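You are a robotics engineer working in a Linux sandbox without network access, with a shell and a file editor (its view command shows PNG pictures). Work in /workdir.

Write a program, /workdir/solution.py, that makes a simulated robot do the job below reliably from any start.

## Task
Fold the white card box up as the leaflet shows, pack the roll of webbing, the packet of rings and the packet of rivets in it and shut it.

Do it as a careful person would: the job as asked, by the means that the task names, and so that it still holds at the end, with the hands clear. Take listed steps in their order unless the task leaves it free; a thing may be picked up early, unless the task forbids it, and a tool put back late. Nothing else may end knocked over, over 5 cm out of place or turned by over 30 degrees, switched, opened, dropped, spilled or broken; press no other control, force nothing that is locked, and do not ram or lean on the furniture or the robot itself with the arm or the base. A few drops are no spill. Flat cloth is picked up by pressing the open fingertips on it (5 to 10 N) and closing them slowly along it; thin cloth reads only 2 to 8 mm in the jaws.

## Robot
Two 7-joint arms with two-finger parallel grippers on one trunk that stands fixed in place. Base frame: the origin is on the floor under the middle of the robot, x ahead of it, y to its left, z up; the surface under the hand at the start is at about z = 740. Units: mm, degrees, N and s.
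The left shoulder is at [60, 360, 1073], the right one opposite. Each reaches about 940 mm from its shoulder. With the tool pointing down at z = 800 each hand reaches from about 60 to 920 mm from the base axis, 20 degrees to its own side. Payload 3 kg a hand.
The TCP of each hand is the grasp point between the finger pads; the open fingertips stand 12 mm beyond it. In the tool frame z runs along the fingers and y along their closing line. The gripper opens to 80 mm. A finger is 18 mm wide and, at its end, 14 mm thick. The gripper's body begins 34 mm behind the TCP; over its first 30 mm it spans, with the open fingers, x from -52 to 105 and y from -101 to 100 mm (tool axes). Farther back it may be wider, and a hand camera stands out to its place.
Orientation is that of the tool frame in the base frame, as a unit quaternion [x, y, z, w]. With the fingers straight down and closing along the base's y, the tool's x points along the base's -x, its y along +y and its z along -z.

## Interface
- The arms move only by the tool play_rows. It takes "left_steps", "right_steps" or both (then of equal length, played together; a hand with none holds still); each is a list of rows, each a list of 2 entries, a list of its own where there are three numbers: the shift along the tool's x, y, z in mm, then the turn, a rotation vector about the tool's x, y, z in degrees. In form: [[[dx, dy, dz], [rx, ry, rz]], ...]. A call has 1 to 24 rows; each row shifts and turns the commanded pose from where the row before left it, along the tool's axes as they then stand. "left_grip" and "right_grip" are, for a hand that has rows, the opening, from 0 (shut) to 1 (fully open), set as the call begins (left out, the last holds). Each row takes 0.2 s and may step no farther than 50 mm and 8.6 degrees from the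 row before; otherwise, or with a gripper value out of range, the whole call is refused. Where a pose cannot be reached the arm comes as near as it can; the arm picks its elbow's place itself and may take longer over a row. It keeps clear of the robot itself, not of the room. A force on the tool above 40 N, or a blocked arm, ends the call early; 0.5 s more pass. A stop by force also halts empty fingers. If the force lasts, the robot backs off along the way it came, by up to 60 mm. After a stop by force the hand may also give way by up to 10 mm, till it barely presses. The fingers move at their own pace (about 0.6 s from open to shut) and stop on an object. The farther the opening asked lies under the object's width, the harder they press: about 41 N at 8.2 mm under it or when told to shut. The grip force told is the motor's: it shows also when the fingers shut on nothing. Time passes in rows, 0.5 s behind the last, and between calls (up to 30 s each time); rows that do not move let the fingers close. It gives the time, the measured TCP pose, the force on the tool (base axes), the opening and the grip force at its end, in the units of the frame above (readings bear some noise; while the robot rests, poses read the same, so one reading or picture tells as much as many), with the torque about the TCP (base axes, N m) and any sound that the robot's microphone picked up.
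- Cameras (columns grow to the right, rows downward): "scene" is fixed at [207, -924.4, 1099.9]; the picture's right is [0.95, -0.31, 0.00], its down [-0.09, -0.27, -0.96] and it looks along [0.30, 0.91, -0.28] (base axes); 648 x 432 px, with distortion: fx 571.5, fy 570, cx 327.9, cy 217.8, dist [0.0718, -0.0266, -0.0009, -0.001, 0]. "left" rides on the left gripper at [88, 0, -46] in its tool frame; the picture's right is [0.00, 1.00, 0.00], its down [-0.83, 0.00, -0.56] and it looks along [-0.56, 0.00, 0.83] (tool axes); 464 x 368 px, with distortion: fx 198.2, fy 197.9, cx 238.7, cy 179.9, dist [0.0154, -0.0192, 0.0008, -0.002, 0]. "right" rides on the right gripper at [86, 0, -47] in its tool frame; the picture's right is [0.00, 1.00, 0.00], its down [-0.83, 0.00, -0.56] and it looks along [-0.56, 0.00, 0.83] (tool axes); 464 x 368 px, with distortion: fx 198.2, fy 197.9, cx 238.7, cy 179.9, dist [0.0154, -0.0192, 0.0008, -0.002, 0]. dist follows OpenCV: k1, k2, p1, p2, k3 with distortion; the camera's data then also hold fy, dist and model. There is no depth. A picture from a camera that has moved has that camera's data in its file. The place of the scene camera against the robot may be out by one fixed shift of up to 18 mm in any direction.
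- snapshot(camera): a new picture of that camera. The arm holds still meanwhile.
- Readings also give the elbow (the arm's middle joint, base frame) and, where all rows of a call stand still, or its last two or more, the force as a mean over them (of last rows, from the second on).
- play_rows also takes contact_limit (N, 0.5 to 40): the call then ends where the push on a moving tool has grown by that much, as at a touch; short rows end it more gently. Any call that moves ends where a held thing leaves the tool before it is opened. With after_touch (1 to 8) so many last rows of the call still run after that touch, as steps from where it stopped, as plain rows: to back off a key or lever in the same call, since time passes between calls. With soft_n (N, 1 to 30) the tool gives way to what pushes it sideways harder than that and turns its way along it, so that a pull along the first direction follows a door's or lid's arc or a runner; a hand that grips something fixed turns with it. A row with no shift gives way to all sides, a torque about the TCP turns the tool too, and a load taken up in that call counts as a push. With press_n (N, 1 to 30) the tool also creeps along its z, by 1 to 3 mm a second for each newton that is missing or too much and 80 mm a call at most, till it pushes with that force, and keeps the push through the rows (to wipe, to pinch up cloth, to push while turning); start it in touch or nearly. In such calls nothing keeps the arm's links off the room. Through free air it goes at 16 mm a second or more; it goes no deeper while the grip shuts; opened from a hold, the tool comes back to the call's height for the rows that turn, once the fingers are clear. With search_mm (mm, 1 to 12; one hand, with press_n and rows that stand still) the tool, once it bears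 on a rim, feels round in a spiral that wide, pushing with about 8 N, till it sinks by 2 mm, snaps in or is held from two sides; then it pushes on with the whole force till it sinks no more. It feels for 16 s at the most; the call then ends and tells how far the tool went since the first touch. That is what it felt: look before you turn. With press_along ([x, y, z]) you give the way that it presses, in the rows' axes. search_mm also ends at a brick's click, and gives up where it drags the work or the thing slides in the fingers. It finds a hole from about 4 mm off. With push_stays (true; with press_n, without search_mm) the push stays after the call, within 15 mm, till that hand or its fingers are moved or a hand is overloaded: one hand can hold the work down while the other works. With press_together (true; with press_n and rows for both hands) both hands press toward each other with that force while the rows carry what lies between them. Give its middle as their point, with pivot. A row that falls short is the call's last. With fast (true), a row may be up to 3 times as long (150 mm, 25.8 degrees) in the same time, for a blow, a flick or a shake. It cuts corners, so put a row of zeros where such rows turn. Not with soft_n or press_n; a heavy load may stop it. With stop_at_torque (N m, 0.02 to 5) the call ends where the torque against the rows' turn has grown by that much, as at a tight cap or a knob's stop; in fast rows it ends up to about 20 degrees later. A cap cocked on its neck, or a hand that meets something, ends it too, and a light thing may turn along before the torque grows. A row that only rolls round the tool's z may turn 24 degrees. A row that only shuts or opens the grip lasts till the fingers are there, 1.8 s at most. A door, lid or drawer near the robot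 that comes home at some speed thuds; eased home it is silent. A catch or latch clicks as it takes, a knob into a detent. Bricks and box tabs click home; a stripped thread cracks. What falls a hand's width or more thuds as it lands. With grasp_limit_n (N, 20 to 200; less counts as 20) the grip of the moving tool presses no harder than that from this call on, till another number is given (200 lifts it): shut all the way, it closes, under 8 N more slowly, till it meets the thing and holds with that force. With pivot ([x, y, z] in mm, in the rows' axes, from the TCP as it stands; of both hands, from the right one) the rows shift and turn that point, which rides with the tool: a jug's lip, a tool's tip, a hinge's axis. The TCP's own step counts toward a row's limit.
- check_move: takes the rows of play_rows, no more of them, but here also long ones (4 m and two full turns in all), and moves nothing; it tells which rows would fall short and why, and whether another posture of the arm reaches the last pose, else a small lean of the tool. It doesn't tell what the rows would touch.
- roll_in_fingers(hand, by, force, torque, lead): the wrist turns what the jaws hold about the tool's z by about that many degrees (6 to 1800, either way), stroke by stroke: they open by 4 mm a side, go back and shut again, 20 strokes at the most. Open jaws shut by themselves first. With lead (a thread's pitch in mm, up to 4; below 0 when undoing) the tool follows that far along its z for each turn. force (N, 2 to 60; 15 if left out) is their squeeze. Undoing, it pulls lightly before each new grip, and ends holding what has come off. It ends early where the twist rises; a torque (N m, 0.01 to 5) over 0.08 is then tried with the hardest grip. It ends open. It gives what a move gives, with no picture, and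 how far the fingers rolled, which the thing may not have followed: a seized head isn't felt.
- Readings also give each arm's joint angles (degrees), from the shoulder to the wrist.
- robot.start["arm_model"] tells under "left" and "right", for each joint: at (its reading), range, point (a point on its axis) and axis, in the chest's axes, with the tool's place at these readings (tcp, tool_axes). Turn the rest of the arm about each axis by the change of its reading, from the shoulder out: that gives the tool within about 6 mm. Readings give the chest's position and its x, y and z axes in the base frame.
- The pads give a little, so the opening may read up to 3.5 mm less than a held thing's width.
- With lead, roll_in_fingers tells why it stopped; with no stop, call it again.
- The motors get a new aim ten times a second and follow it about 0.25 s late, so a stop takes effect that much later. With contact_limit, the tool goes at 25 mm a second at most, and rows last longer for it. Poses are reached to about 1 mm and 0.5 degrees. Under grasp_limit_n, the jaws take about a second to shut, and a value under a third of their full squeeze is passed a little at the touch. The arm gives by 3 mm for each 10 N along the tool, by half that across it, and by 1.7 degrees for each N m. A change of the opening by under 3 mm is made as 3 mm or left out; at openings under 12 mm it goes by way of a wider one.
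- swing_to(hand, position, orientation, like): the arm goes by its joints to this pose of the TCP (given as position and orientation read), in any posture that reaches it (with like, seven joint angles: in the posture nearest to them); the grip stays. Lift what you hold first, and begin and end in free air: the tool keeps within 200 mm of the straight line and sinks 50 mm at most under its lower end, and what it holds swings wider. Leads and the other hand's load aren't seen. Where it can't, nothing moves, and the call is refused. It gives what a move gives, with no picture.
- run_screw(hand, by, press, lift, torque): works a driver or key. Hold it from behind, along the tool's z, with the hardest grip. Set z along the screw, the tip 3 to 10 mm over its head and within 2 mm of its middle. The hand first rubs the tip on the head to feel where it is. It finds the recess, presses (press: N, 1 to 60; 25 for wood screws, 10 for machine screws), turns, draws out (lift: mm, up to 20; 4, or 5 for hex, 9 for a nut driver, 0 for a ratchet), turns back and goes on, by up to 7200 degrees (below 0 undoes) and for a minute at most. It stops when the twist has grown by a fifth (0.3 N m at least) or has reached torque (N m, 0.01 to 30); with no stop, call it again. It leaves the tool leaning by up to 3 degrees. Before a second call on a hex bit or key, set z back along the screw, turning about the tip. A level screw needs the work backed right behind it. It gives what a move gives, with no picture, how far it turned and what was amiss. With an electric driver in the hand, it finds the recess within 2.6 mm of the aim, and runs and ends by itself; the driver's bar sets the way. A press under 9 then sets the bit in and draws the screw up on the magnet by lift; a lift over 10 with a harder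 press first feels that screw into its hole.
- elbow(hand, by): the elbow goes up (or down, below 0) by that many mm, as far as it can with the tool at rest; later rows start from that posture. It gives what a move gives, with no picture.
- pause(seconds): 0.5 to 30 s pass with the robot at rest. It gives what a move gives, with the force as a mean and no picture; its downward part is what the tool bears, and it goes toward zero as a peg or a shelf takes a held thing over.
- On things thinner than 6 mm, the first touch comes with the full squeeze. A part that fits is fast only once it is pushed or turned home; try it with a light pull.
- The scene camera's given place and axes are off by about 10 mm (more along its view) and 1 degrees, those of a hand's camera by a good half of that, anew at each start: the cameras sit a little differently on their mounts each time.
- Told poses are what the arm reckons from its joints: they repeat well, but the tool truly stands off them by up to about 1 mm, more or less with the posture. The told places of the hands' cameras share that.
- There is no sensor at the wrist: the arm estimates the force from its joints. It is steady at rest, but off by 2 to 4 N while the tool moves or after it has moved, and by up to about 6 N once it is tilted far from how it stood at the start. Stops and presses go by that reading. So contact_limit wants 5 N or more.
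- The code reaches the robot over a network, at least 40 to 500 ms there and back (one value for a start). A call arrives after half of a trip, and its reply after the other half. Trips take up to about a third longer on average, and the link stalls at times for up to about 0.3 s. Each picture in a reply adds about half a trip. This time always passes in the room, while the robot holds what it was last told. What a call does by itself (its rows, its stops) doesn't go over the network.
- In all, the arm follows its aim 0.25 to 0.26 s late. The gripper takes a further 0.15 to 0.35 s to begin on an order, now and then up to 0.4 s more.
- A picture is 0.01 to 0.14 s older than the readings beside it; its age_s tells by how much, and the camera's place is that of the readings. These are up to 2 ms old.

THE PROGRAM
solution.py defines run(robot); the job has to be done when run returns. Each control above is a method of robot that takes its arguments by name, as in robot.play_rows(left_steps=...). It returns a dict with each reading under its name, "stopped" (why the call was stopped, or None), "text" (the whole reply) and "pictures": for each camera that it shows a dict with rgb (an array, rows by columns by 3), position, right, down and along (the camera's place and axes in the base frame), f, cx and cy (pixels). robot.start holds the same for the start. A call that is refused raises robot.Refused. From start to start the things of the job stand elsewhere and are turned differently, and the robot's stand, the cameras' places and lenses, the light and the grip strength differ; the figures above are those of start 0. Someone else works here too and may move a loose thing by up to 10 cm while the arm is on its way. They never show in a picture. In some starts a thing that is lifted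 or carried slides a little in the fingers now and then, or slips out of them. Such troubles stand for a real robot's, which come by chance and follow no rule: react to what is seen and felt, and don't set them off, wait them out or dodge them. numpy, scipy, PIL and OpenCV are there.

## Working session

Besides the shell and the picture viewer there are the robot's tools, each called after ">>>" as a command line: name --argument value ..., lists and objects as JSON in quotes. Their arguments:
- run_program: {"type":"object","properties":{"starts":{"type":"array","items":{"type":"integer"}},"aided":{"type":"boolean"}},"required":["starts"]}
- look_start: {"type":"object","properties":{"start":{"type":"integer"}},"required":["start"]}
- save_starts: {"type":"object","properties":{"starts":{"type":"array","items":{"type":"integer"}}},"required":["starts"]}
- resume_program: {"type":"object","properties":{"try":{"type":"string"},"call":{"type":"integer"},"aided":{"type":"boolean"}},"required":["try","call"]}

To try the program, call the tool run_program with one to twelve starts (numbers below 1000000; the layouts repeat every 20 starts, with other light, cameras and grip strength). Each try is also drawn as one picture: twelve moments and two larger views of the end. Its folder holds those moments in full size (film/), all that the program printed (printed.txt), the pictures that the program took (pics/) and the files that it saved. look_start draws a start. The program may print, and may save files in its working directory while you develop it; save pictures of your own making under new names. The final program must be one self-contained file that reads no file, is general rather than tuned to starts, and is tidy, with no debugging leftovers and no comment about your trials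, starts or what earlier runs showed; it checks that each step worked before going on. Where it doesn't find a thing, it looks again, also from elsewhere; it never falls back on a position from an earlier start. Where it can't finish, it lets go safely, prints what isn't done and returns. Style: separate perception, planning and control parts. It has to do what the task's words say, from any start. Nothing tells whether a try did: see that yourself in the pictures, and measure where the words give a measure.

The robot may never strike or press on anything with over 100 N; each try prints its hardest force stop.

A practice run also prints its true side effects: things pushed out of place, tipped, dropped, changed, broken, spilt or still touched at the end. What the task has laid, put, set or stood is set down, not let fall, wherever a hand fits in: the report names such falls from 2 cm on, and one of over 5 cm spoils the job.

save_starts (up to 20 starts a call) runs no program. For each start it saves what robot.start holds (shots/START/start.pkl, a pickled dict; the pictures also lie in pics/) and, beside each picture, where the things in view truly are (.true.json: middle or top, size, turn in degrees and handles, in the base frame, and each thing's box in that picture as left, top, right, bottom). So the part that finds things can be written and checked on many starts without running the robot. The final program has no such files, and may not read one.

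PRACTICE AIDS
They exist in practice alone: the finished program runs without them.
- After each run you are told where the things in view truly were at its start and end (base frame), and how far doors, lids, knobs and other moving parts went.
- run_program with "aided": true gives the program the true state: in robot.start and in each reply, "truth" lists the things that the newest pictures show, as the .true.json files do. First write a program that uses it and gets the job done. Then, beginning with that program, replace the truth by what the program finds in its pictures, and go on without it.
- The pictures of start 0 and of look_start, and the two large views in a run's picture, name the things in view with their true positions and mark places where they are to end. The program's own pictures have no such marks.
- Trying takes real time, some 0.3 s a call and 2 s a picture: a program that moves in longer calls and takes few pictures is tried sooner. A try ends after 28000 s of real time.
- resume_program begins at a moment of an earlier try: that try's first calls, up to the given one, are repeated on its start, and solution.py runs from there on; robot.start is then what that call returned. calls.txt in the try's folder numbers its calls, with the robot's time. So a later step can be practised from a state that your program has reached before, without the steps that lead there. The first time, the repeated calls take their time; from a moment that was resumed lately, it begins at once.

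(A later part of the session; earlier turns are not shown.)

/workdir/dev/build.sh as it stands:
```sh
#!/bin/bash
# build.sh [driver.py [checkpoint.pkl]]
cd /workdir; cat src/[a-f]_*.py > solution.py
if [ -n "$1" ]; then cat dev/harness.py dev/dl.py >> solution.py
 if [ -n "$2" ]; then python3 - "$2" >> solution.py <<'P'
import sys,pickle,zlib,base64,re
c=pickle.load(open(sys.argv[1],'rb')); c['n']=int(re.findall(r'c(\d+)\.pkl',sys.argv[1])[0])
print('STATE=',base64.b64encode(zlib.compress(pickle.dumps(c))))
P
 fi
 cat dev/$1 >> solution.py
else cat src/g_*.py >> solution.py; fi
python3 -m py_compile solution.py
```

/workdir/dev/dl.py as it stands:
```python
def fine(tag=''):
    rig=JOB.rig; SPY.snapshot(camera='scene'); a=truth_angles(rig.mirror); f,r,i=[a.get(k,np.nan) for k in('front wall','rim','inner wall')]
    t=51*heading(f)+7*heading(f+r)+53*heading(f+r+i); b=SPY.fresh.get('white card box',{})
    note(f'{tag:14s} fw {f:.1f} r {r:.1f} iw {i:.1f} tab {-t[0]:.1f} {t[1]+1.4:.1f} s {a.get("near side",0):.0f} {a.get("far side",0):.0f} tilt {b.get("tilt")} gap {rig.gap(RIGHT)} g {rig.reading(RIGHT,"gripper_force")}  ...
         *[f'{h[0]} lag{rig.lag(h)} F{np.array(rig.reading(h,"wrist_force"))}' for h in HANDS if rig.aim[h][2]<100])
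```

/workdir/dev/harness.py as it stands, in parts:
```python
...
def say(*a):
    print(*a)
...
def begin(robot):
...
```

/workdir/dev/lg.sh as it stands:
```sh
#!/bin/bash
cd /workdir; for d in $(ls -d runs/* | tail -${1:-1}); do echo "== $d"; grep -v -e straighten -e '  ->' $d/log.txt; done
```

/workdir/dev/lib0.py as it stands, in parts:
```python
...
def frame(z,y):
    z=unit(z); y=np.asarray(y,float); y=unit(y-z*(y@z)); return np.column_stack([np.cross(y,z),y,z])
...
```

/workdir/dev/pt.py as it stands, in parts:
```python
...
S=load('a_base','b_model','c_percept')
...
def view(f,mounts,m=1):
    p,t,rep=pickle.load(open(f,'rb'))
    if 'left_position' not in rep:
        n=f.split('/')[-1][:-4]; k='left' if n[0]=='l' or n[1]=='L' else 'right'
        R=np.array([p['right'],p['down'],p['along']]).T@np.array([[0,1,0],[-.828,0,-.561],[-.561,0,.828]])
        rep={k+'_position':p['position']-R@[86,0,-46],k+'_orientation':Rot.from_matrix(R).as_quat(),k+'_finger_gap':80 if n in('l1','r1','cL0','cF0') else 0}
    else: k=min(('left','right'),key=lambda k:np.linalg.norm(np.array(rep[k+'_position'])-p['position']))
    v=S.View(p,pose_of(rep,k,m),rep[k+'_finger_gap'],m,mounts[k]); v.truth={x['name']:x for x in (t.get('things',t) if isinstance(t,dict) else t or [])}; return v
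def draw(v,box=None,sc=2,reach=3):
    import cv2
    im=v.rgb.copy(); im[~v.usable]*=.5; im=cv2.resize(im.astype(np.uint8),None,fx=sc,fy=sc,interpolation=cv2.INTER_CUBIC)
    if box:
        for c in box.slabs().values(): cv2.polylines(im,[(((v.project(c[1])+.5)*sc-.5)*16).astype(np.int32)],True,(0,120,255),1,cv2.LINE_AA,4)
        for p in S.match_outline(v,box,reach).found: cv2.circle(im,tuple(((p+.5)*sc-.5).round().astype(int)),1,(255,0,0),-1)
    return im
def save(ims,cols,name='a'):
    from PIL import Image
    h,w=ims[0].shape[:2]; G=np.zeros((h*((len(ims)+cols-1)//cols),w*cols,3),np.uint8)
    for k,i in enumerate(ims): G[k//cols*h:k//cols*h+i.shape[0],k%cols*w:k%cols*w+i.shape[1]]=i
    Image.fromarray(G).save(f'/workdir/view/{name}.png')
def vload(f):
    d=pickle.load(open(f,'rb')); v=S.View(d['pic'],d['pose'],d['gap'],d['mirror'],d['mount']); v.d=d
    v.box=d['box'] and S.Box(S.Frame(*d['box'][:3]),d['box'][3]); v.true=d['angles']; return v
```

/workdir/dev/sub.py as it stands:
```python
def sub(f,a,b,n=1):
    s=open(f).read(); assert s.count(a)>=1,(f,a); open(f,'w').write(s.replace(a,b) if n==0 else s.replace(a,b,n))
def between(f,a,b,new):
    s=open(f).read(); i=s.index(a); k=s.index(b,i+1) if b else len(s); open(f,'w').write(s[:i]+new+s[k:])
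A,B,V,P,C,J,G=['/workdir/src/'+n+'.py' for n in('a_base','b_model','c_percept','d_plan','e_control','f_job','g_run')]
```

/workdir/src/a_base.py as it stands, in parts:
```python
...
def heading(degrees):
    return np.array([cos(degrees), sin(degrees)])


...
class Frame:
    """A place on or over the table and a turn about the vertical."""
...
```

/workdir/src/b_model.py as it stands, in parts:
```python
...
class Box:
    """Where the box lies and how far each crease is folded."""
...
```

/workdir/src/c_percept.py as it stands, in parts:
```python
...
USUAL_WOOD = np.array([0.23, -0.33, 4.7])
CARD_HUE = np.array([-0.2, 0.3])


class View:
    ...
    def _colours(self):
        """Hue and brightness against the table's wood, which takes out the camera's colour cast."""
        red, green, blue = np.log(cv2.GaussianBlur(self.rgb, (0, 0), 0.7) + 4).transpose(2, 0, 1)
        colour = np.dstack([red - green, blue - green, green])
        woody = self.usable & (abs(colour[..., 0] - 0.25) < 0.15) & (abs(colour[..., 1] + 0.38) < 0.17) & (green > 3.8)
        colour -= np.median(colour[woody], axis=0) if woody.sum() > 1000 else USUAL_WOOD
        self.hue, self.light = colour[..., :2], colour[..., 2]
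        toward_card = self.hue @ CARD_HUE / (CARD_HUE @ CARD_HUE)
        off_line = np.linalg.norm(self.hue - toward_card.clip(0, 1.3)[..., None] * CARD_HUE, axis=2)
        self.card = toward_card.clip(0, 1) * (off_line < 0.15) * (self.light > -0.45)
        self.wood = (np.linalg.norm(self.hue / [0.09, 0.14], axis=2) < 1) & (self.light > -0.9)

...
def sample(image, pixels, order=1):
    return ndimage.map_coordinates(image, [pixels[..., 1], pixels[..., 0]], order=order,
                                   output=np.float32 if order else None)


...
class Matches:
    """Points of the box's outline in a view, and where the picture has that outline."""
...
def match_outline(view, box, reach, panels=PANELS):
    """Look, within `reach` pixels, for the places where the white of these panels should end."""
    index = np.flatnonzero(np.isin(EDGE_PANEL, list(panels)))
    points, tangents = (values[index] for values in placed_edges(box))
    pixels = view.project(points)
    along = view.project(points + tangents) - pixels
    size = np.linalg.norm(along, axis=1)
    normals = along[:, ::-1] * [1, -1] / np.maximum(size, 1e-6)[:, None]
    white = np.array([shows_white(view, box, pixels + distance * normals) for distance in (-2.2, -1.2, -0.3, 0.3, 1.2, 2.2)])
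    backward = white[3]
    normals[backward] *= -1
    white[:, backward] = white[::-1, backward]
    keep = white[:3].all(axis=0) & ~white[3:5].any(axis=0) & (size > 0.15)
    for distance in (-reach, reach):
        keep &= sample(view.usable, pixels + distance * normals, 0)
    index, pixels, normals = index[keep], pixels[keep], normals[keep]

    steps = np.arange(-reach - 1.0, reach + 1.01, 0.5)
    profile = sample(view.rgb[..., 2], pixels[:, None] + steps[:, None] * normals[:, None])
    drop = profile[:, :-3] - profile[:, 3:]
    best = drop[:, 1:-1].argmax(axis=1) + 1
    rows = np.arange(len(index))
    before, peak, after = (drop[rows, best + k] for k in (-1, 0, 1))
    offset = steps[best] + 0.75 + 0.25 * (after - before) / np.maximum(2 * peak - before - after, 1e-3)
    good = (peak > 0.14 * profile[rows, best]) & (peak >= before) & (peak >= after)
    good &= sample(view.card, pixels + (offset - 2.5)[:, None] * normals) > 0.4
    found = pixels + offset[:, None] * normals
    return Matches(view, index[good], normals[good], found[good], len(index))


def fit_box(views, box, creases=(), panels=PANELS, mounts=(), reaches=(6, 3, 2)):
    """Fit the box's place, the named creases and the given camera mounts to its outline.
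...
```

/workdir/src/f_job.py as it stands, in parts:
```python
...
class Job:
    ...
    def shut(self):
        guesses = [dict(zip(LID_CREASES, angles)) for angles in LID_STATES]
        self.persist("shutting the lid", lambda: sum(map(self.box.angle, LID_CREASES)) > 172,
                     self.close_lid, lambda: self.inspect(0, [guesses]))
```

```bash
cd /workdir && cat src/f_job.py
```

```text
# ======================================================================================
# The job
# ======================================================================================

class Job:
    def __init__(self, robot):
        self.rig = Rig(robot)
        self.box = None
        self.site = None
        self.workplace = None
        self.places = {}

    def persist(self, what, done, act, recover, tries=4):
        """Act, draw back and look, till the looks tell that it is done."""
        for _ in range(tries):
            if done():
                return
            try:
                act()
            except Trouble as trouble:
                print(f"{what}: {trouble}")
            recover()
        if not done():
            raise GiveUp(what)

    # ---- looking

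    def survey_views(self, x):
        rig = self.rig
        goals = {hand: Frame().pose([x, 300 * outward(hand), 380], 180, (12, 0)) for hand in HANDS}
        rig.play({hand: [at_height(rig.aim[hand], max(rig.aim[hand][2], 300)), goals[hand]] for hand in HANDS},
                 {hand: WIDE_OPEN for hand in HANDS})
        return [rig.look(hand) for hand in HANDS]

    def survey(self):
        """Find the blank, learn how the cameras sit from views all round it, and map the table."""
        rig = self.rig
        for hand in HANDS:
            rig.fix_aim(hand)
        views = []
        for x in SURVEY_XS:
            views += self.survey_views(x)
            box = find_box(views) if len(views) > 2 else None
            if box:
                break
        else:
            raise GiveUp("finding the flat box")
        if abs(box.frame.yaw) > 90:
            rig.mirror_frame()
            for view in views:
                view.mirror()
            box = Box(Frame(box.frame.x, -box.frame.y, wrap(180 - box.frame.yaw)))

        middle = np.clip(box.frame.to_work([0, 70]), [400, -120], [600, 120])
        for hand in HANDS:
            rig.move(other(hand), [Frame().pose([450, -460 * outward(hand), 330], 180)])
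            for turn in (90, 0) if hand == LEFT else (270, 360):
                ahead = np.array([cos(turn), sin(turn)]) * (0 if turn % 180 == 0 else 50)
                rig.move(hand, [view_pose(middle + ahead, turn, 290)])
                views.append(rig.look(hand))
            rig.move(hand, [Frame().pose([450, 460 * outward(hand), 330], 180)])
        box, agreed = fit_box(views, box, mounts=list(rig.mounts.values()), reaches=(12, 7, 3, 2))
        if agreed < 0.6:
            raise Trouble("the pictures of the flat box disagree")
        self.box = box
        self.note_goods(views)
        self.site = Site(views, box, list(self.places.values()))
        self.workplace = choose_workplace(self.site)

    def note_goods(self, views):
        for goods in GOODS:
            seen = [s for s in (find_goods(view, goods) for view in views) if s]
            if seen:
                self.places[goods] = min(seen, key=lambda s: s.misfit)

    def search(self, goods):
        """Look the table over for a thing whose place is not known."""
        for x in SURVEY_XS:
            if goods not in self.places:
                self.stand_back()
                self.note_goods(self.survey_views(x))
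        if goods not in self.places:
            raise Trouble(f"the {goods.name} is not to be seen")

    def rest(self, hand):
        self.rig.lift_off(hand)
        self.rig.travel(hand, rest_pose(hand, self.workplace))
        self.rig.straighten(hand)

    def stand_back(self):
        for hand in sorted(HANDS, key=lambda hand: -self.rig.aim[hand][0]):
            self.rest(hand)

    def view_from_above(self, y):
        rig, frame = self.rig, self.box.frame
        place = frame.to_work([-10, y])
        hand = LEFT if place[1] > 0 else RIGHT
        self.stand_back()
        rig.travel(hand, view_pose(np.minimum(place, [620, 1e3]), 180 + frame.yaw, VIEW_HEIGHT), height=VIEW_HEIGHT)
        return rig.look(hand)

    def inspect(self, y=0.0, unknowns=()):
        view = self.view_from_above(y)
        self.box = track_box(view, self.box, unknowns)
        self.note_goods([view])
        return view

    def confirm_box(self, hand):
        """Make sure that nobody has moved the box since it was last seen."""
        seen, agreed = fit_box([self.rig.look(hand)], self.box, reaches=(6, 3))
        note('approach', round(agreed, 2), seen.frame.origin - self.box.frame.origin, round(seen.frame.yaw - self.box.frame.yaw, 1))
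        if agreed < 0.3 or np.linalg.norm(seen.frame.origin - self.box.frame.origin) > 5:
            raise Trouble("the box has moved")

    def approach(self, hand, pose, gap):
        self.rest(other(hand))
        self.rig.travel(hand, at_height(pose, TRAVEL_HEIGHT), gap)
        self.confirm_box(hand)

    def hold(self, hand, prop):
        self.approach(hand, prop.over(self.box.frame, 0), prop.gap)
        self.rig.bear_down(hand, prop, self.box.frame)

    # ---- the goods

    def obstacles(self, goods):
        """What stands up from the table beside this thing."""
        raised = [corners for corners in self.box.slabs().values() if corners[..., 2].max() > 10]
        return raised + [sighting.corners() for neighbour, sighting in self.places.items() if neighbour is not goods]

    def pick(self, goods):
        """Look closely, take the thing across its width and make sure of it.  Gives the hand and the sighting."""
        rig = self.rig
        self.search(goods)
        sighting = self.places.pop(goods)
        hand = hand_for(sighting.frame)
        self.rest(other(hand))
        for _ in range(3):
            turn, opening = plan_grasp(self.site, hand, sighting, self.obstacles(goods))
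            rig.travel(hand, Frame().pose(np.r_[sighting.frame.origin[:2], TRAVEL_HEIGHT], turn), WIDE_OPEN)
            before, sighting = sighting, find_goods(rig.look(hand), goods)
            if sighting is None:
                raise Trouble(f"the {goods.name} is no longer there")
            if np.linalg.norm(sighting.frame.origin - before.frame.origin) < 15:
                break
        if not sighting.goods.round:
            turn += wrap(sighting.frame.yaw - turn, 180)
        floor = CARD if within_walls(self.box, sighting) else 0.0

        def pose(z):
            return Frame().pose(np.r_[sighting.frame.origin[:2], floor + z], turn)

        rig.move(hand, [pose(TRAVEL_HEIGHT - 30)], opening)
        rig.move(hand, [pose(WALL_TOP + 10 if floor else sighting.goods.height + 12)])
        if rig.touch(hand, [pose(GRASP_TIP_HEIGHT)], 12):
            raise Trouble(f"the fingers came down on something beside the {goods.name}")
        rig.grip(hand, 0, rows=6)
        note('picked', goods.name, rig.gap(hand), sighting.goods.width, sighting.frame, round(sighting.misfit, 1))
        if abs(rig.gap(hand) + 1 - sighting.goods.width) > 5:
            rig.grip(hand, opening)
            raise Trouble(f"the fingers missed the {goods.name}")
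        return hand, sighting

    def set_down(self, hand, goal):
        """Lower the thing till it bears, wherever it now sits in the fingers, and let go."""
        rig = self.rig
        rig.move(hand, [shifted(goal, [0, 0, 13])], mm=15)
        rig.touch(hand, [shifted(goal, [0, 0, -1.5])], 7)
        rig.grip(hand, rig.gap(hand) + 11)

    def transfer(self, goods, choose_goal, before_lowering=None):
        """Carry a thing to a pose.  If that goes wrong while it is still held, it is put back."""
        rig = self.rig
        hand, sighting = self.pick(goods)
        start, obstacles = rig.aim[hand], self.obstacles(goods)
        goal = choose_goal(hand, sighting)
        try:
            rig.move(hand, plan_carry(self.site, start, goal, obstacles, sighting.goods.radius), mm=20)
            if abs(rig.gap(hand) + 1 - sighting.goods.width) > 5:
                raise Trouble(f"the {goods.name} has slipped out")
            if before_lowering:
                before_lowering(hand)
            self.set_down(hand, goal)
        except Trouble:
            if rig.holds_something(hand):
                rig.travel(hand, shifted(start, [0, 0, 20]), height=WALL_TOP + 25)
                self.set_down(hand, start)
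            raise
        return replace(sighting, frame=Frame(*goal[:2], goal[3]))

    def park(self, goods, ground):
        def spot(hand, sighting):
            place = choose_parking(self.site, sighting, ground, self.obstacles(goods))
            return Frame().pose(place + [0, 0, GRASP_TIP_HEIGHT], self.rig.aim[hand][3])

        self.places[goods] = self.transfer(goods, spot)

    def clear_ground(self, frames):
        ground = needed_ground(frames, self.workplace)

        def aside(goods):
            sighting = self.places.get(goods)
            return sighting and (within_walls(self.box, sighting) or not in_the_way(self.site, sighting, ground))

        def look_again(goods):
            self.stand_back()
            self.search(goods)

        for goods in GOODS:
            self.persist(f"moving the {goods.name} aside", lambda: aside(goods),
                         lambda: self.park(goods, ground), lambda: look_again(goods))

    def is_packed(self, goods):
        return goods in self.places and well_packed(self.box, self.places[goods])

    def pack(self, goods):
        def berth(hand, sighting):
            return self.box.frame.pose(goods.berth.origin + [0, 0, CARD + GRASP_TIP_HEIGHT], 180)

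        self.persist(f"packing the {goods.name}", lambda: self.is_packed(goods),
                     lambda: self.transfer(goods, berth, self.confirm_box), self.inspect, tries=6)

    # ---- the blank

    def drag(self, goal):
        """Draw the flat blank along under the fingertips; it lags behind them by about a fifth."""
        rig, start = self.rig, self.box.frame
        self.clear_ground(plan_drag(self.site, start, goal))
        hand = hand_for(start)
        self.hold(hand, DRAG_PROP)
        self.box = Box(goal)
        rig.move(hand, [shifted(DRAG_PROP.aim(hand, goal), 0.2 * (goal.origin - start.origin))], mm=4)

    def draw_in_blank(self):
        goal = choose_first_place(self.site, self.box.frame)
        note('first place', goal)
        self.persist("drawing the flat box within reach", lambda: np.linalg.norm(self.box.frame.origin - goal.origin) < 15,
                     lambda: self.drag(goal), lambda: self.inspect(60))
        self.clear_ground([self.box.frame])

    def slide(self):
        """Take the box by its near side wall and slide it to the workplace."""
        rig = self.rig
        frames = plan_drag(self.site, self.box.frame, self.workplace)
        self.clear_ground(frames)
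        hand = hand_for(Frame(y=frames[0].y + frames[-1].y))
        grips = [wall_grip(hand, frame) for frame in frames]
        self.approach(hand, grips[0], 44)
        rig.travel(hand, grips[0])
        try:
            rig.grip(hand, 0, rows=6, grasp_limit_n=20)
            if rig.gap(hand) < 1:
                raise Trouble("the fingers missed the side wall")
            self.box = replace(self.box, frame=self.workplace)
            rig.move(hand, [shifted(grip, [0, 0, 1.5]) for grip in grips] + grips[-1:], mm=8, degrees=2)
        finally:
            rig.grip(hand, 44, grasp_limit_n=200)

    def settle(self):
        def placed():
            frame = self.box.frame
            return np.linalg.norm(frame.origin - self.workplace.origin) < 15 and abs(frame.yaw - self.workplace.yaw) < 4

        self.persist("sliding the box into place", placed, self.slide, self.inspect)
        self.clear_ground([self.box.frame])

    # ---- folding

    def take_stand(self, crease, pose, gap):
        """One hand holds the card, the other comes to a pose; the hand nearer the robot goes down first."""
        if crease.hinge.x < 0:
            self.approach(crease.hand, pose, gap)
            self.rig.travel(crease.hand, pose)
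            self.rig.bear_down(other(crease.hand), crease.holder, self.box.frame)
        else:
            self.hold(other(crease.hand), crease.holder)
            self.rig.travel(crease.hand, pose, gap)

    def bite(self, crease, angle):
        """Feel for the flat panel's top and edge, and lift it by that edge.  Gives its hinge as felt."""
        rig, hand, depth = self.rig, crease.hand, crease.depth
        above = 8 + depth * sin(max(angle, 0))
        hinge = self.box.frame.carry(crease.hinge)

        def pose(reach, z):
            return bite_pose(crease, hinge, reach, z)

        self.take_stand(crease, pose(depth - 18, above), 0)
        rig.work(hand, [pose(depth - 18, 0.3)], mm=2)
        hinge = replace(hinge, z=rig.lowest_tip(hand) - CARD + 0.2)
        if abs(hinge.z) > 2.2:
            raise Trouble(f"the {crease.name} does not lie where it was seen")
        rig.move(hand, [pose(depth - 18, above), pose(depth + 4, above), pose(depth + 4, 2.4)], mm=10)
        z = 0.9
        for _ in range(4):
            rig.work(hand, [pose(depth + 3, z)], mm=0.5)
            clearance = rig.lowest_tip(hand) - hinge.z
            if clearance < 1.0:
                break
            z -= min(0.6, clearance - 0.7)
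        rig.work(hand, [pose(depth - BITE, (z + 0.8) / 2)], mm=1.5)
        resisted = (rig.lag(hand) @ hinge.axes)[0]
        note(f'bite {crease.name} dz {hinge.z:.2f} z {z:.1f} clear {clearance:.1f} then {rig.lowest_tip(hand) - hinge.z:.1f} resisted {resisted:.1f}')
        if not 1.5 < resisted < BITE + 3:
            raise Trouble(f"the fingers did not meet the edge of the {crease.name}")
        hinge = hinge.carry(Frame(resisted - BITE + BITE_GIVE))
        arc, away = plan_bite(crease, hinge)
        rig.move(hand, arc)
        left = rig.lag(hand) @ hinge.axes @ [cos(crease.bite_to), 0, sin(crease.bite_to)]
        note(f'   left {left:.1f}')
        rig.work(hand, away, mm=10)
        if left < 1.5:
            raise Trouble(f"the {crease.name} slipped off the finger")
        return hinge

    def stroke(self, crease, peak):
        rig, hand, angle = self.rig, crease.hand, self.box.angle(crease.name)
        hinge = self.bite(crease, angle) if angle < BITE_BELOW else self.box.frame.carry(crease.hinge)
        way_in, over, way_out = plan_stroke(crease, hinge, angle, peak)
        if angle >= BITE_BELOW:
            self.take_stand(crease, way_in[0], 0)
        rig.move(hand, way_in)
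        rig.work(hand, over)
        peek('peak')
        rig.wait(crease.dwell)
        rig.work(hand, way_out)

    def fold(self, crease):
        name, (least, most) = crease.name, crease.rest
        peaks = []

        def act():
            angle = self.box.angle(name)
            peak = min(peaks[-1] + least + 2 - angle, 172) if peaks and angle > least - 15 else crease.peak
            self.stroke(crease, peak)
            peaks.append(peak)

        ears = family([name])[1:]
        guesses = [{name: a, **{ear: min(0, 150 - 2 * a) for ear in ears}} for a in range(0, 104, 3)]
        self.persist(f"folding the {name}", lambda: self.box.angle(name) >= least, act,
                     lambda: self.inspect(np.clip(crease.hinge.y, 0, 230), [guesses]))

    def sweep_ears(self, end):
        rig, hand = self.rig, EAR_HAND[end]
        self.hold(other(hand), EAR_HOLDER[end])
        for sign in (FAR, NEAR):
            if self.box.angle(ear_name(sign, end)) < EAR_REST[0]:
                way_in, sweep = plan_ear(self.box.frame, sign, end, EAR_PEAK)
                rig.travel(hand, way_in[0], WIDE_OPEN)
                rig.move(hand, way_in[1:])
                rig.work(hand, sweep, mm=25)

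    def fold_ears(self, end):
        names = [ear_name(sign, end) for sign in (FAR, NEAR)]
        unknowns = [[{crease.name: a} for a in range(66, 94, 3)] for crease in (FAR_SIDE, NEAR_SIDE)]
        unknowns += [[{name: a} for a in range(-32, 112, 4)] for name in names]
        self.persist("turning the ears in", lambda: min(map(self.box.angle, names)) >= EAR_REST[0],
                     lambda: self.sweep_ears(end), lambda: self.inspect(0, unknowns))

    def latch(self, roll):
        """The palm presses the rim down and the fingers pinch the tabs over their slots, till they click."""
        rig, depth = self.rig, 9.0
        rig.work(RIGHT, [rig.aim[RIGHT]] * 3, 15)
        rig.work(RIGHT, [roll.astride(0)], mm=4)
        rig.work(RIGHT, [roll.astride(depth)], mm=2)
        for turn, force in enumerate((28, 29, 31, 32, 33, 33)):
            while rig.load(RIGHT) < force and depth < 17 and rig.clicks < 2:
                depth += np.clip((force - rig.load(RIGHT)) / 2.8, 0.6, 2)
                rig.work(RIGHT, [roll.astride(depth)], mm=0.7)
            if turn == 0:
                rig.work(RIGHT, [roll.astride(depth)] * 7, 8)
            else:
                rig.wait(3 * turn)
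            fine(f'latch {depth:.1f}')
            if rig.clicks >= 2:
                break
        rig.work(RIGHT, [roll.astride(depth - 8)], mm=3)

    def roll_front(self):
        rig, frame = self.rig, self.box.frame
        raised = sum(map(self.box.angle, FRONT_CREASES))
        roll = FrontRoll(self.bite(INNER_WALL, raised) if raised < BITE_BELOW else frame.carry(INNER_WALL.hinge))
        way = roll.raising() + roll.rolling() if raised < 135 else roll.catching()
        if raised >= BITE_BELOW:
            self.take_stand(INNER_WALL, at_height(way[0], TRAVEL_HEIGHT + 10), roll.GAP)
        rig.clicks = 0
        rig.move(RIGHT, way[:1], roll.GAP)
        rig.move(RIGHT, way[1:2])
        try:
            rig.work(RIGHT, way[2:], mm=4)
            fine('rolled')
            if rig.lag(RIGHT)[2] < 0.8:
                raise Trouble("the inner wall is not under the finger")
            for pose, gap in roll.pinching():
                rig.work(RIGHT, [(rig.aim[RIGHT] + pose) / 2, pose, pose], gap)
            self.latch(roll)
        finally:
            rig.work(RIGHT, [rig.aim[RIGHT]] * 5, WIDE_OPEN)

    def fold_front(self):
        guesses = [dict(zip(FRONT_CREASES, angles)) for angles in FRONT_STATES]
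        self.persist("locking the front wall", lambda: self.box.angle("front wall") > 80 and self.box.angle("rim") > 60,
                     self.roll_front, lambda: self.inspect(-20, [guesses]))
        self.box = self.box.bent({**guesses[-1], FAR_SIDE.name: 89, NEAR_SIDE.name: 89})

    def lift_lid(self, way):
        """Bend the back wall's crease by the flap, so that the lid stays up far enough to get behind it."""
        rig = self.rig
        rig.travel(LEFT, way.flap_grip(0, 60), 44)
        rig.move(LEFT, [way.flap_grip(0)], mm=10)
        try:
            rig.grip(LEFT, 0, rows=6, grasp_limit_n=20)
            if not 0.8 < rig.gap(LEFT) < 6:
                raise Trouble("the fingers missed the flap")
            rig.move(LEFT, [way.flap_grip(angle) for angle in (*range(3, 70, 3), *range(66, 29, -4))])
        finally:
            rig.grip(LEFT, 30, grasp_limit_n=200)
        rig.move(LEFT, [way.flap_grip(30, 70)], mm=12)

    def close_lid(self):
        rig, way = self.rig, LidWay(self.box.frame)
        back, lid = map(self.box.angle, LID_CREASES)
        self.hold(RIGHT, RIM_HOLDER)
        if back + lid < 14:
            self.lift_lid(way)
        peek('lifted')
        raising = way.raising(back, lid)
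        rig.travel(LEFT, raising[1], 0, height=raising[0][2])
        rig.work(LEFT, raising[2:], mm=7)
        peek('raised')
        rig.work(RIGHT, [rig.let_up(RIGHT), way.tucking(-108)], mm=8)
        peek('let go')
        rig.work(LEFT, way.lowering(52, 72))
        peek('72')
        rig.work(RIGHT, [way.tucking(-71.5)], mm=4)
        peek('pushed')
        rig.work(LEFT, way.lowering(72, 78.5))
        peek('tucked')
        rig.move(RIGHT, [way.tucking(-125)], mm=10)
        peek('away')
        rig.work(LEFT, way.lowering(78.5, 93))
        peek('down')
        rig.wait(20)
        rig.move(LEFT, [shifted(rig.aim[LEFT], [0, 0, 30])], mm=4)
        peek('free')

    def shut(self):
        guesses = [dict(zip(LID_CREASES, angles)) for angles in LID_STATES]
        self.persist("shutting the lid", lambda: sum(map(self.box.angle, LID_CREASES)) > 172,
                     self.close_lid, lambda: self.inspect(0, [guesses]))
```

```bash
cd /workdir && ls runs | tail -5; ls runs/068_start4 | head -50; cat runs/068_start4/log.txt | grep -v -e straighten -e '  ->' | cut -c1-250; cat dev/e10.py
```

```text
065_start4
066_start4
067_start4
068_start4
069_start4
c273.pkl
c296.pkl
c317.pkl
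c342.pkl
c367.pkl
c392.pkl
c413.pkl
calls.txt
film
film.png
log.txt
pics
printed.txt
solution.py
v258.pkl
v265.pkl
v273.pkl
v276.pkl
v283.pkl
v296.pkl
v299.pkl
v300.pkl
v303.pkl
v317.pkl
v320.pkl
v321.pkl
v324.pkl
v330.pkl
v342.pkl
v345.pkl
v346.pkl
v349.pkl
v355.pkl
v367.pkl
v370.pkl
v371.pkl
v374.pkl
v380.pkl
v392.pkl
v395.pkl
v396.pkl
v399.pkl
v413.pkl
[262] picked roll of webbing 52.8 52 Frame(x=np.float64(356.261795376364), y=np.float64(365.7365878082177), yaw=np.float64(-2.6250441499410635), z=0.0) 0.5
[265] approach 0.46 [-0.3  1.8  0. ] -0.2
[273] inspect t=730 box 422.9 -104.3 -12.5 err 0.9 -1.3 -0.5 | est ns=89 nfe=83 nbe=85 fs=89 ffe=84 fbe=87 fw=89 r=80 iw=100 fwg=88 nwg=88 fp=78 | true r=81 fs=89 fbe=86 iw=98 fw=90 fp=79 nfe=90 nbe=84 ns=89 nwg=89
[273]     goods  rings [-46.  458.9] -76 h20 m1.0 rivets [ 297.9 -224. ] 20 h20 m1.0 ebbing [-40.1 -19.2] 11 h20 m0.4
[280] picked packet of rings 45.0 46 Frame(x=np.float64(475.72647111103777), y=np.float64(352.0128663278489), yaw=np.float64(91.65754530077275), z=0.0) 0.5
[283] approach 0.55 [-2.   0.3  0. ] -0.5
[296] inspect t=779 box 422.9 -104.2 -12.5 err 0.9 -1.2 -0.5 | est ns=89 nfe=83 nbe=85 fs=89 ffe=84 fbe=87 fw=89 r=80 iw=100 fwg=88 nwg=88 fp=78 | true r=81 fs=89 fbe=86 iw=98 fw=90 fp=79 nfe=90 nbe=84 ns=89 nwg=89
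[296]     goods rivets [ 297.9 -224.1] 20 h20 m1.0 ebbing [-39.9 -19.2] 8 h20 m0.4
[307] picked packet of rings 45.2 46 Frame(x=np.float64(437.5132390305737), y=np.float64(-55.75091515947993), yaw=np.float64(167.87338398303888), z=0.0) 0.7
[317] inspect t=820 box 422.9 -104.4 -12.5 err 0.9 -1.4 -0.5 | est ns=89 nfe=83 nbe=85 fs=89 ffe=84 fbe=87 fw=89 r=80 iw=100 fwg=88 nwg=88 fp=78 | true r=81 fs=89 fbe=86 iw=98 fw=90 fp=79 nbe=84 ns=89 nwg=89 fwg=89
[317]     goods rivets [ 298.  -223.6] 21 h20 m1.2 ebbing [-40.2 -19.2] 13 h20 m0.5
[328] picked packet of rings 45.2 46 Frame(x=np.float64(438.770140697189), y=np.float64(-57.16186160217226), yaw=np.float64(-10.601928570935797), z=0.0) 0.4
[330] approach 0.48 [-1.2  0.   0. ] -0.3
[342] inspect t=869 box 422.9 -104.4 -12.5 err 0.9 -0.4 -0.5 | est ns=89 nfe=83 nbe=85 fs=89 ffe=84 fbe=87 fw=89 r=80 iw=100 fwg=88 nwg=88 fp=78 | true r=81 fs=89 fbe=86 iw=98 fw=90 fp=79 nbe=84 ns=89 nwg=89 fwg=89
[342]     goods rivets [ 297.4 -222.9] 24 h20 m1.5 ebbing [-40.1 -19. ] 10 h20 m0.5
[353] picked packet of rings 45.2 46 Frame(x=np.float64(434.81777618504873), y=np.float64(-54.426369490594354), yaw=np.float64(167.3692972776825), z=0.0) 1.0
[355] approach 0.44 [-1.3 -0.6  0. ] -0.3
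[367] inspect t=919 box 422.7 -104.3 -12.4 err 0.7 -0.3 -0.4 | est ns=89 nfe=83 nbe=85 fs=89 ffe=84 fbe=87 fw=89 r=80 iw=100 fwg=88 nwg=88 fp=78 | true r=81 fs=89 fbe=86 iw=98 fw=90 fp=79 nbe=84 ns=89 nwg=89 fwg=89
[367]     goods rivets [ 296.6 -223.2] 24 h20 m1.4 ebbing [-40.1 -19.2] 11 h20 m0.4
[378] picked packet of rings 45.2 46 Frame(x=np.float64(434.5470311002215), y=np.float64(-54.57308471855129), yaw=np.float64(-12.210065837986608), z=0.0) 1.1
[380] approach 0.57 [-0.7 -0.6  0. ] -0.2
[392] inspect t=968 box 422.9 -104.3 -12.5 err 0.9 -0.3 -0.5 | est ns=89 nfe=83 nbe=85 fs=89 ffe=84 fbe=87 fw=89 r=80 iw=100 fwg=88 nwg=88 fp=78 | true r=80 fs=89 fbe=86 iw=98 fw=90 fp=79 nbe=84 ns=89 nwg=89 fwg=89
[392]     goods rivets [ 296.5 -222.6] 25 h20 m1.7 ebbing [-40.1 -19.3] 13 h20 m0.4
[403] picked packet of rings 45.2 46 Frame(x=np.float64(433.80465713034306), y=np.float64(-55.08152752145247), yaw=np.float64(-12.214311946888897), z=0.0) 1.1
[413] inspect t=1009 box 422.9 -104.1 -12.4 err 0.9 -1.1 -0.4 | est ns=89 nfe=83 nbe=85 fs=89 ffe=84 fbe=87 fw=89 r=80 iw=100 fwg=88 nwg=88 fp=78 | true r=80 fs=89 fbe=86 iw=98 fw=90 fp=79 nbe=84 ns=89 nwg=89 fwg=89
[413]     goods rivets [ 297.8 -224.2] 21 h20 m1.2 ebbing [-40.2 -19.2] 7 h20 m0.5
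def lidpt(b,l,s,off):
    "point s along the lid from its hinge and off outside of its middle plane"
    d=lambda a:np.array([cos(a),sin(a)])
    return np.array([86,1.4])+51*d(b)+s*d(b+l)+off*d(b+l-90)
def lid(g):
    g.snap(); B=g.box()
    hold(g,B,'F',(0,-88.4),270,lean=(0,-35),gap=76,pt=[5,0,12],top=50.5,depth=5.5)
    G=lambda b,l,h=17: B.pose(np.r_[0,lidpt(b,l,163-h*sin(8),-h*cos(8))],180,(0,-8-(b+l)*.85))
    travel(g,'L',G(0,0,60),30); g.move('L',[G(0,0)],mm=10); g.move('L',[G(0,0)]*5,0,grasp_limit_n=20,tag='grip'); g.see()
    g.move('L',[G(a,0) for a in np.arange(3,70,3)],tag='arc'); g.see()
    g.move('L',[G(a,0) for a in np.arange(66,29,-4)]); g.move('L',[G(30,0)]*4,30); g.move('L',[G(30,0,70)],mm=12); g.see('rest')
    P=lambda yz,l: B.pose([0,yz[0],yz[1]],90,(0,l),[-9,0,12])
    E=lambda b,l,s=164.4,lean=30: P(lidpt(b,l,s,0)-22*np.array([sin(lean),cos(lean)]),lean)
    g.move('L',[up(P((330,0),0),170),E(17,0,195),E(17,0,175)],0); g.move('L',[E(20,0,160)],mm=4); g.see()
    for b,l in((32,12),(40,22)):
        g.move('L',[E(b,l,163)],mm=8); g.see((b,l))
    for b,l,s,ln in((50,32,140,30),(55,38,100,30),(72,38,90,20),(88,38,90,10),(91,50,92,10),(91,62,96,10),(88,70,100,10),(88,74,100,10),(88,77,100,10),(88,80,100,10),(89,85,100,10),(90,90,100,10),(90,92,100,10)):
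        q=B.pose(np.r_[0,lidpt(b,l,s,1.4)],90,(0,ln),[-9 if b+l<180-ln else 9,0,12]) if b+l<180-ln else B.pose(np.r_[0,lidpt(b,l,s-18,1.4)],90,(0,ln),[9,0,12])
        g.move('L',[q],mm=6,tag='shut' if l>69 else ''); g.see((b,l))
        if l==50:
            c=g.cmd['F']; p=B.local(c[:3]+att(c[3],c[4:])@[5,0,12]); g.move('F',[B.pose(p,270,(0,-a),[5,0,12]) for a in np.arange(33,19,-2)],tag='roll'); g.cmd['L']=g.meas('L')
        if l==80: release(g,'F',to=B.pose([0,-200,150],270))
    g.move('L',[by(g.cmd['L'],[0,0,70])],mm=5,tag='off'); g.see('free','s')
    release(g,'L',to=B.pose([0,250,200],90)); release(g,'F',to=B.pose([0,-200,200],270)); g.see('end','e')
def run(robot):
    g=Rig(robot); lid(g)
```

```bash
cd /workdir && cat > dev/d3.py <<'E'
def run(robot):
    j=begin(robot); rig=j.rig
    try:
        j.shut()
    except (GiveUp,Trouble) as e: say('END',type(e).__name__,e)
E
bash dev/build.sh d3.py runs/067_start4/c256.pkl
```

```text
(no output)
```

>>> resume_program --try "067_start4" --call 256 --aided true

```text
start 4: the program ran to its end; ended at 746 s after 24 calls; force stops 0; side effects: none; picture: runs/070_start4/film.png
truly, at the start (base frame, mm): white card box middle [475.0, 110.0, 741.0], turned 157.0 degrees; roll of webbing middle [356.0, -367.0, 750.0], turned 50.0 degrees; white card box inside top [474.0, 108.0, 743.0], turned 157.0 degrees; packet of rings middle [470.0, -269.0, 750.0], turned 89.0 degrees; packet of rivets middle [663.0, 385.0, 750.0], turned 170.0 degrees; white card box front wall middle [518.0, 213.0, 741.0], turned to -0.0 degrees (shut 90.0, open 0.0); white card box wall top middle [530.0, 240.0, 741.0], turned to -0.0 degrees (shut 90.0, open 0.0); white card box right front ear middle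 [411.0, 259.0, 741.0], turned to -0.0 degrees (shut 90.0, open 0.0); white card box inner wall middle [541.0, 266.0, 741.0], turned to -0.0 degrees (shut 90.0, open 0.0); white card box right side middle [367.0, 155.0, 741.0], turned to 0.0 degrees (shut 90.0, open 0.0); white card box left front ear middle [626.0, 168.0, 741.0], turned to -0.0 degrees (shut 90.0, open 0.0); white card box left side middle [583.0, 64.0, 741.0], turned to 0.0 degrees (shut 90.0, open 0.0); white card box back wall middle [431.0, 6.0, 741.0], turned to -0.0 degrees (shut 90.0, open 0.0); white card box right back ear middle [324.0, 52.0, 741.0], turned to 0.0 degrees (shut 90.0, open 0.0); white card box left lid wing middle [487.0, -137.0, 741.0], turned to 0.0 degrees (shut 90.0, open 0.0); white card box left back ear middle [539.0, -39.0, 741.0], turned to 0.0 degrees (shut 90.0, open 0.0)
truly, at the end (base frame, mm): white card box middle [422.0, 103.0, 742.0], turned -168.0 degrees; roll of webbing middle [356.0, -367.0, 750.0], turned 50.0 degrees; white card box inside top [422.0, 102.0, 743.0], turned -168.0 degrees; packet of rings middle [476.0, -352.0, 750.0], turned 88.0 degrees; packet of rivets middle [663.0, 385.0, 750.0], turned 170.0 degrees; white card box wall top middle [404.0, 185.0, 793.0], turned to 80.6 degrees (shut 90.0, open 0.0); white card box left side middle [512.0, 123.0, 767.0], turned to 88.8 degrees (shut 90.0, open 0.0); white card box left back ear middle [502.0, 34.0, 768.0], turned to 86.1 degrees (shut 90.0, open 0.0); white card box inner wall middle [405.0, 181.0, 769.0], turned to 98.5 degrees (shut 90.0, open 0.0); white card box front wall middle [403.0, 188.0, 767.0], turned to 89.5 degrees (shut 90.0, open 0.0); white card box lid flap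 middle [487.0, -194.0, 762.0], turned to 78.8 degrees (shut 90.0, open 0.0); white card box right back ear middle [378.0, 5.0, 768.0], turned to 83.8 degrees (shut 90.0, open 0.0); white card box right side middle [332.0, 84.0, 767.0], turned to 88.7 degrees (shut 90.0, open 0.0); white card box back wall middle [446.0, -6.0, 742.0], turned to -0.0 degrees (shut 90.0, open 0.0); white card box right lid wing middle [385.0, -133.0, 761.0], turned to 89.1 degrees (shut 90.0, open 0.0); white card box left lid wing middle [555.0, -95.0, 761.0], turned to 88.7 degrees (shut 90.0, open 0.0)
truly, parts that move: white card box front wall turns from 90 (shut) to 0 (open) degrees: -0 at the start, -0 to 89.5 on the way, 89.5 at the end; white card box wall top turns from 90 (shut) to 0 (open) degrees: -0 at the start, -0 to 80.6 on the way, 80.6 at the end; white card box right front ear turns from 90 (shut) to 0 (open) degrees: -0 at the start, -0 to 89.6 on the way, 89.6 at the end; white card box inner wall turns from 90 (shut) to 0 (open) degrees: -0 at the start, -0 to 98.5 on the way, 98.5 at the end; white card box right side turns from 90 (shut) to 0 (open) degrees: 0 at the start, 0 to 88.7 on the way, 88.7 at the end; white card box left front ear turns from 90 (shut) to 0 (open) degrees: -0 at the start, -0 to 89.6 on the way, 89.6 at the end; white card box left side turns from 90 (shut) to 0 (open) degrees: 0 at the start, 0 to 88.8 on the way, 88.8 at the end; white card box back wall turns from 90 (shut) to 0 (open) degrees: -0 at the start, -0 to -0 on the way, -0 at the end
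shutting the lid: the box has moved
shutting the lid: the box has moved
shutting the lid: the box has moved
shutting the lid: the box has moved
END GiveUp shutting the lid
```

```bash
cd /workdir && bash dev/lg.sh 1 | cut -c1-260
```

```text
== runs/070_start4
[259] approach 0.28 [1.5 3.7 0. ] 0.0
[262] inspect t=702 box 423.0 -104.1 -12.5 err 1.0 -1.1 -0.5 | est ns=89 nfe=83 nbe=85 fs=89 ffe=84 fbe=87 fw=89 r=80 iw=100 fwg=88 nwg=88 fp=78 bw=-2 l=3 | true r=81 fs=89 ffe=90 fbe=86 iw=98 fw=90 fp=79 nfe=90 nbe=84 ns=89
[262]     goods ebbing [-167.3  444.8] 6 h20 m1.0  rings [-46.3 458.6] -76 h20 m1.0 rivets [ 297.9 -224.2] 21 h20 m1.0
[264] approach 0.23 [-0.1 -0.2  0. ] 0.1
[268] inspect t=716 box 422.9 -104.2 -12.5 err 0.9 -1.2 -0.5 | est ns=89 nfe=83 nbe=85 fs=89 ffe=84 fbe=87 fw=89 r=80 iw=100 fwg=88 nwg=88 fp=78 bw=-2 l=3 | true r=81 fs=89 ffe=90 fbe=86 iw=98 fw=90 fp=79 nfe=90 nbe=84 ns=89
[268]     goods ebbing [-167.1  445. ] 6 h20 m1.0  rings [-46.1 458.8] -76 h20 m1.0 rivets [ 297.9 -224.1] 21 h20 m1.0
[270] approach 0.25 [-0. -0.  0.] 0.1
[274] inspect t=731 box 423.1 -104.2 -12.4 err 1.1 -1.2 -0.4 | est ns=89 nfe=83 nbe=85 fs=89 ffe=84 fbe=87 fw=89 r=80 iw=100 fwg=88 nwg=88 fp=78 bw=-2 l=3 | true r=81 fs=89 ffe=90 fbe=86 iw=98 fw=90 fp=79 nfe=90 nbe=84 ns=89
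[274]     goods ebbing [-167.1  445.1] 6 h20 m1.0  rings [-46.  458.8] -76 h20 m1.0 rivets [ 297.6 -224.3] 20 h20 m1.0
[276] approach 0.27 [0.8 3.8 0. ] 0.0
[280] inspect t=745 box 422.9 -104.1 -12.4 err 0.9 -1.1 -0.4 | est ns=89 nfe=83 nbe=85 fs=89 ffe=84 fbe=87 fw=89 r=80 iw=100 fwg=88 nwg=88 fp=78 bw=-2 l=3 | true r=81 fs=89 ffe=90 fbe=86 iw=98 fw=90 fp=79 nfe=90 nbe=84 ns=89
[280]     goods ebbing [-166.9  445. ] 6 h20 m1.0  rings [-45.8 458.7] -76 h20 m1.0 rivets [ 297.8 -224.3] 20 h20 m1.0
```

```bash
cd /workdir/dev && cat > /tmp/a.py <<'E'
import sys; sys.path.insert(0,'/workdir/dev')
from pt import *
ims=[]
for f in ('v259','v262'):
    v=vload(f'/workdir/runs/070_start4/{f}.pkl'); ims.append(draw(v,v.box))
save(ims,2)
E
python3 /tmp/a.py
```

```text
(no output)
```

View /workdir/view/a.png

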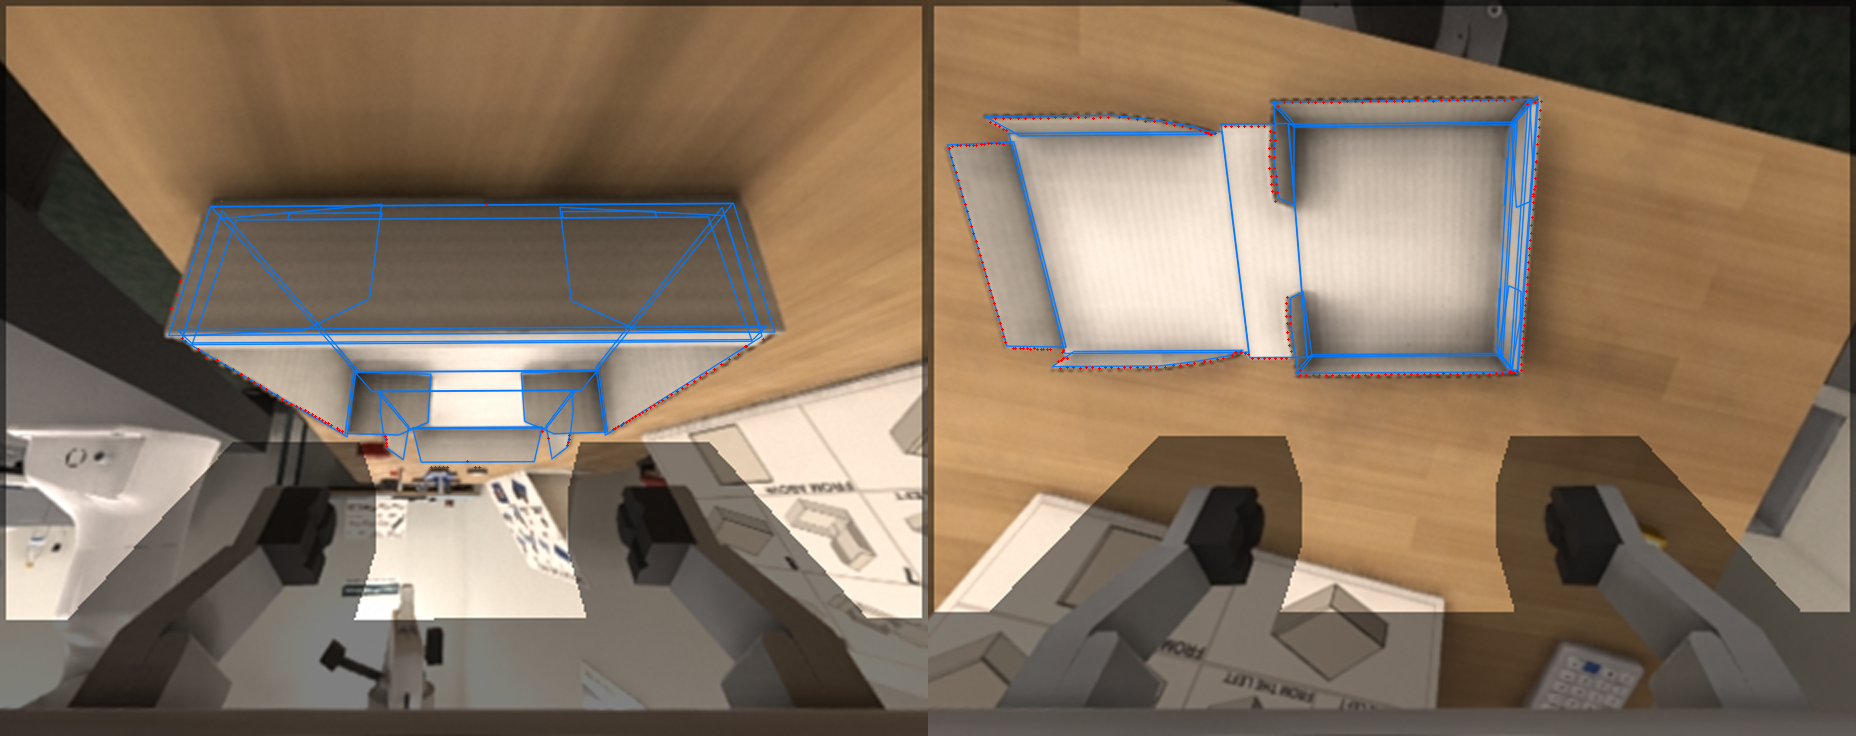

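```bash
cd /workdir/dev && python3 - <<'E'
from sub import *
sub(V,"""    found = pixels + offset[:, None] * normals
    return Matches(view, index[good], normals[good], found[good], len(index))""","""    found = pixels + offset[:, None] * normals
    lit = sample(view.light, pixels - 2.5 * normals) > SHADOW
    return Matches(view, index[good], normals[good], found[good], int((lit | good).sum()))""")
sub(V,"(self.light > -0.45)","(self.light > SHADOW)")
sub(V,"CARD_HUE = np.array([-0.2, 0.3])\n","CARD_HUE = np.array([-0.2, 0.3])\nSHADOW = -0.45\n")
E
cat > /tmp/a.py <<'E'
import sys,glob; sys.path.insert(0,'/workdir/dev')
from pt import *
rng=np.random.default_rng(0)
for f in sorted(glob.glob('/workdir/runs/06[378]_start4/v*.pkl'))+['/workdir/runs/070_start4/v259.pkl']:
    v=vload(f)
    if not v.box or v.d['pose'][2]>150: continue
    b=v.box; s,a=S.fit_box([v],b,reaches=(6,3)); out=[]
    for k in range(8):
        d=S.heading(k*45+b.frame.yaw)*rng.uniform(20,100); bb=S.Box(S.Frame(b.frame.x+d[0],b.frame.y+d[1],b.frame.yaw),b.angles)
        s2,a2=S.fit_box([v],bb,reaches=(6,3)); out.append(a2 if np.linalg.norm(s2.frame.origin-bb.frame.origin)<5 else 0)
    print(f[-19:],np.round(v.d['pose']),round(a,2),np.round(np.linalg.norm(s.frame.origin-b.frame.origin),1),np.array(out))
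E
python3 /tmp/a.py
```

```text
063_start4/v135.pkl [449.   8. 110.  79.   2.  10.] 0.92 1.4 [0. 0. 0. 0. 0. 0. 0. 0.]
063_start4/v182.pkl [459.  59. 110. 259.   0.   0.] 0.78 1.0 [0.   0.   0.   0.   0.14 0.   0.   0.  ]
063_start4/v197.pkl [460.  57. 110. 259.   0.   0.] 0.58 1.6 [0. 0. 0. 0. 0. 0. 0. 0.]
067_start4/v187.pkl [438. 140. 110. 169. -10.   2.] 0.89 1.1 [0. 0. 0. 0. 0. 0. 0. 0.]
067_start4/v210.pkl [347. 156. 110.  79.   3.  -1.] 0.8 1.7 [0.   0.   0.   0.   0.23 0.   0.   0.  ]
067_start4/v235.pkl [458.  59. 110. 258.   0.  -0.] 0.79 1.4 [0. 0. 0. 0. 0. 0. 0. 0.]
068_start4/v258.pkl [356. 366. 122. 150.  -0.   0.] 0.85 1.8 [0.52 0.   0.2  0.   0.   0.   0.   0.  ]
068_start4/v265.pkl [ 380. -112.   39.  168.   -0.    0.] 0.49 1.8 [0.   0.   0.41 0.   0.   0.   0.4  0.19]
068_start4/v276.pkl [477. 354. 122.  92.   0.   0.] 0.79 2.1 [0.26 0.   0.   0.   0.41 0.   0.   0.  ]
068_start4/v283.pkl [434. -54.  89. 167.   0.  -0.] 0.57 2.0 [0.13 0.   0.19 0.   0.   0.   0.11 0.  ]
068_start4/v303.pkl [438. -51. 122. 169.   0.  -0.] 0.68 0.7 [0.12 0.   0.   0.   0.25 0.15 0.17 0.07]
068_start4/v324.pkl [438. -52. 122. 171.  -0.  -0.] 0.7 0.9 [0.1 0.  0.2 0.  0.  0.  0.  0.1]
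068_start4/v330.pkl [435. -54.  90. 167.  -0.  -0.] 0.49 1.2 [0.   0.   0.18 0.   0.   0.   0.09 0.  ]
068_start4/v349.pkl [434. -49. 122. 169.  -0.   0.] 0.65 1.0 [0.12 0.   0.   0.   0.   0.12 0.32 0.  ]
068_start4/v355.pkl [435. -53.  89. 167.  -0.   0.] 0.44 1.4 [0.1  0.   0.14 0.   0.   0.   0.09 0.09]
068_start4/v374.pkl [434. -49. 122. 167.   0.   0.] 0.75 0.6 [0.11 0.   0.2  0.   0.27 0.   0.   0.06]
068_start4/v380.pkl [434. -54.  90. 168.   0.   0.] 0.57 0.9 [0.   0.   0.   0.   0.   0.18 0.21 0.  ]
068_start4/v399.pkl [434. -51. 122. 167.   0.   0.] 0.61 0.8 [0.14 0.   0.16 0.   0.   0.   0.   0.  ]
070_start4/v259.pkl [ 402. -194.  111.  257.   -8.  -34.] 0.28 4.0 [0.   0.   0.24 0.   0.04 0.   0.   0.  ]
```

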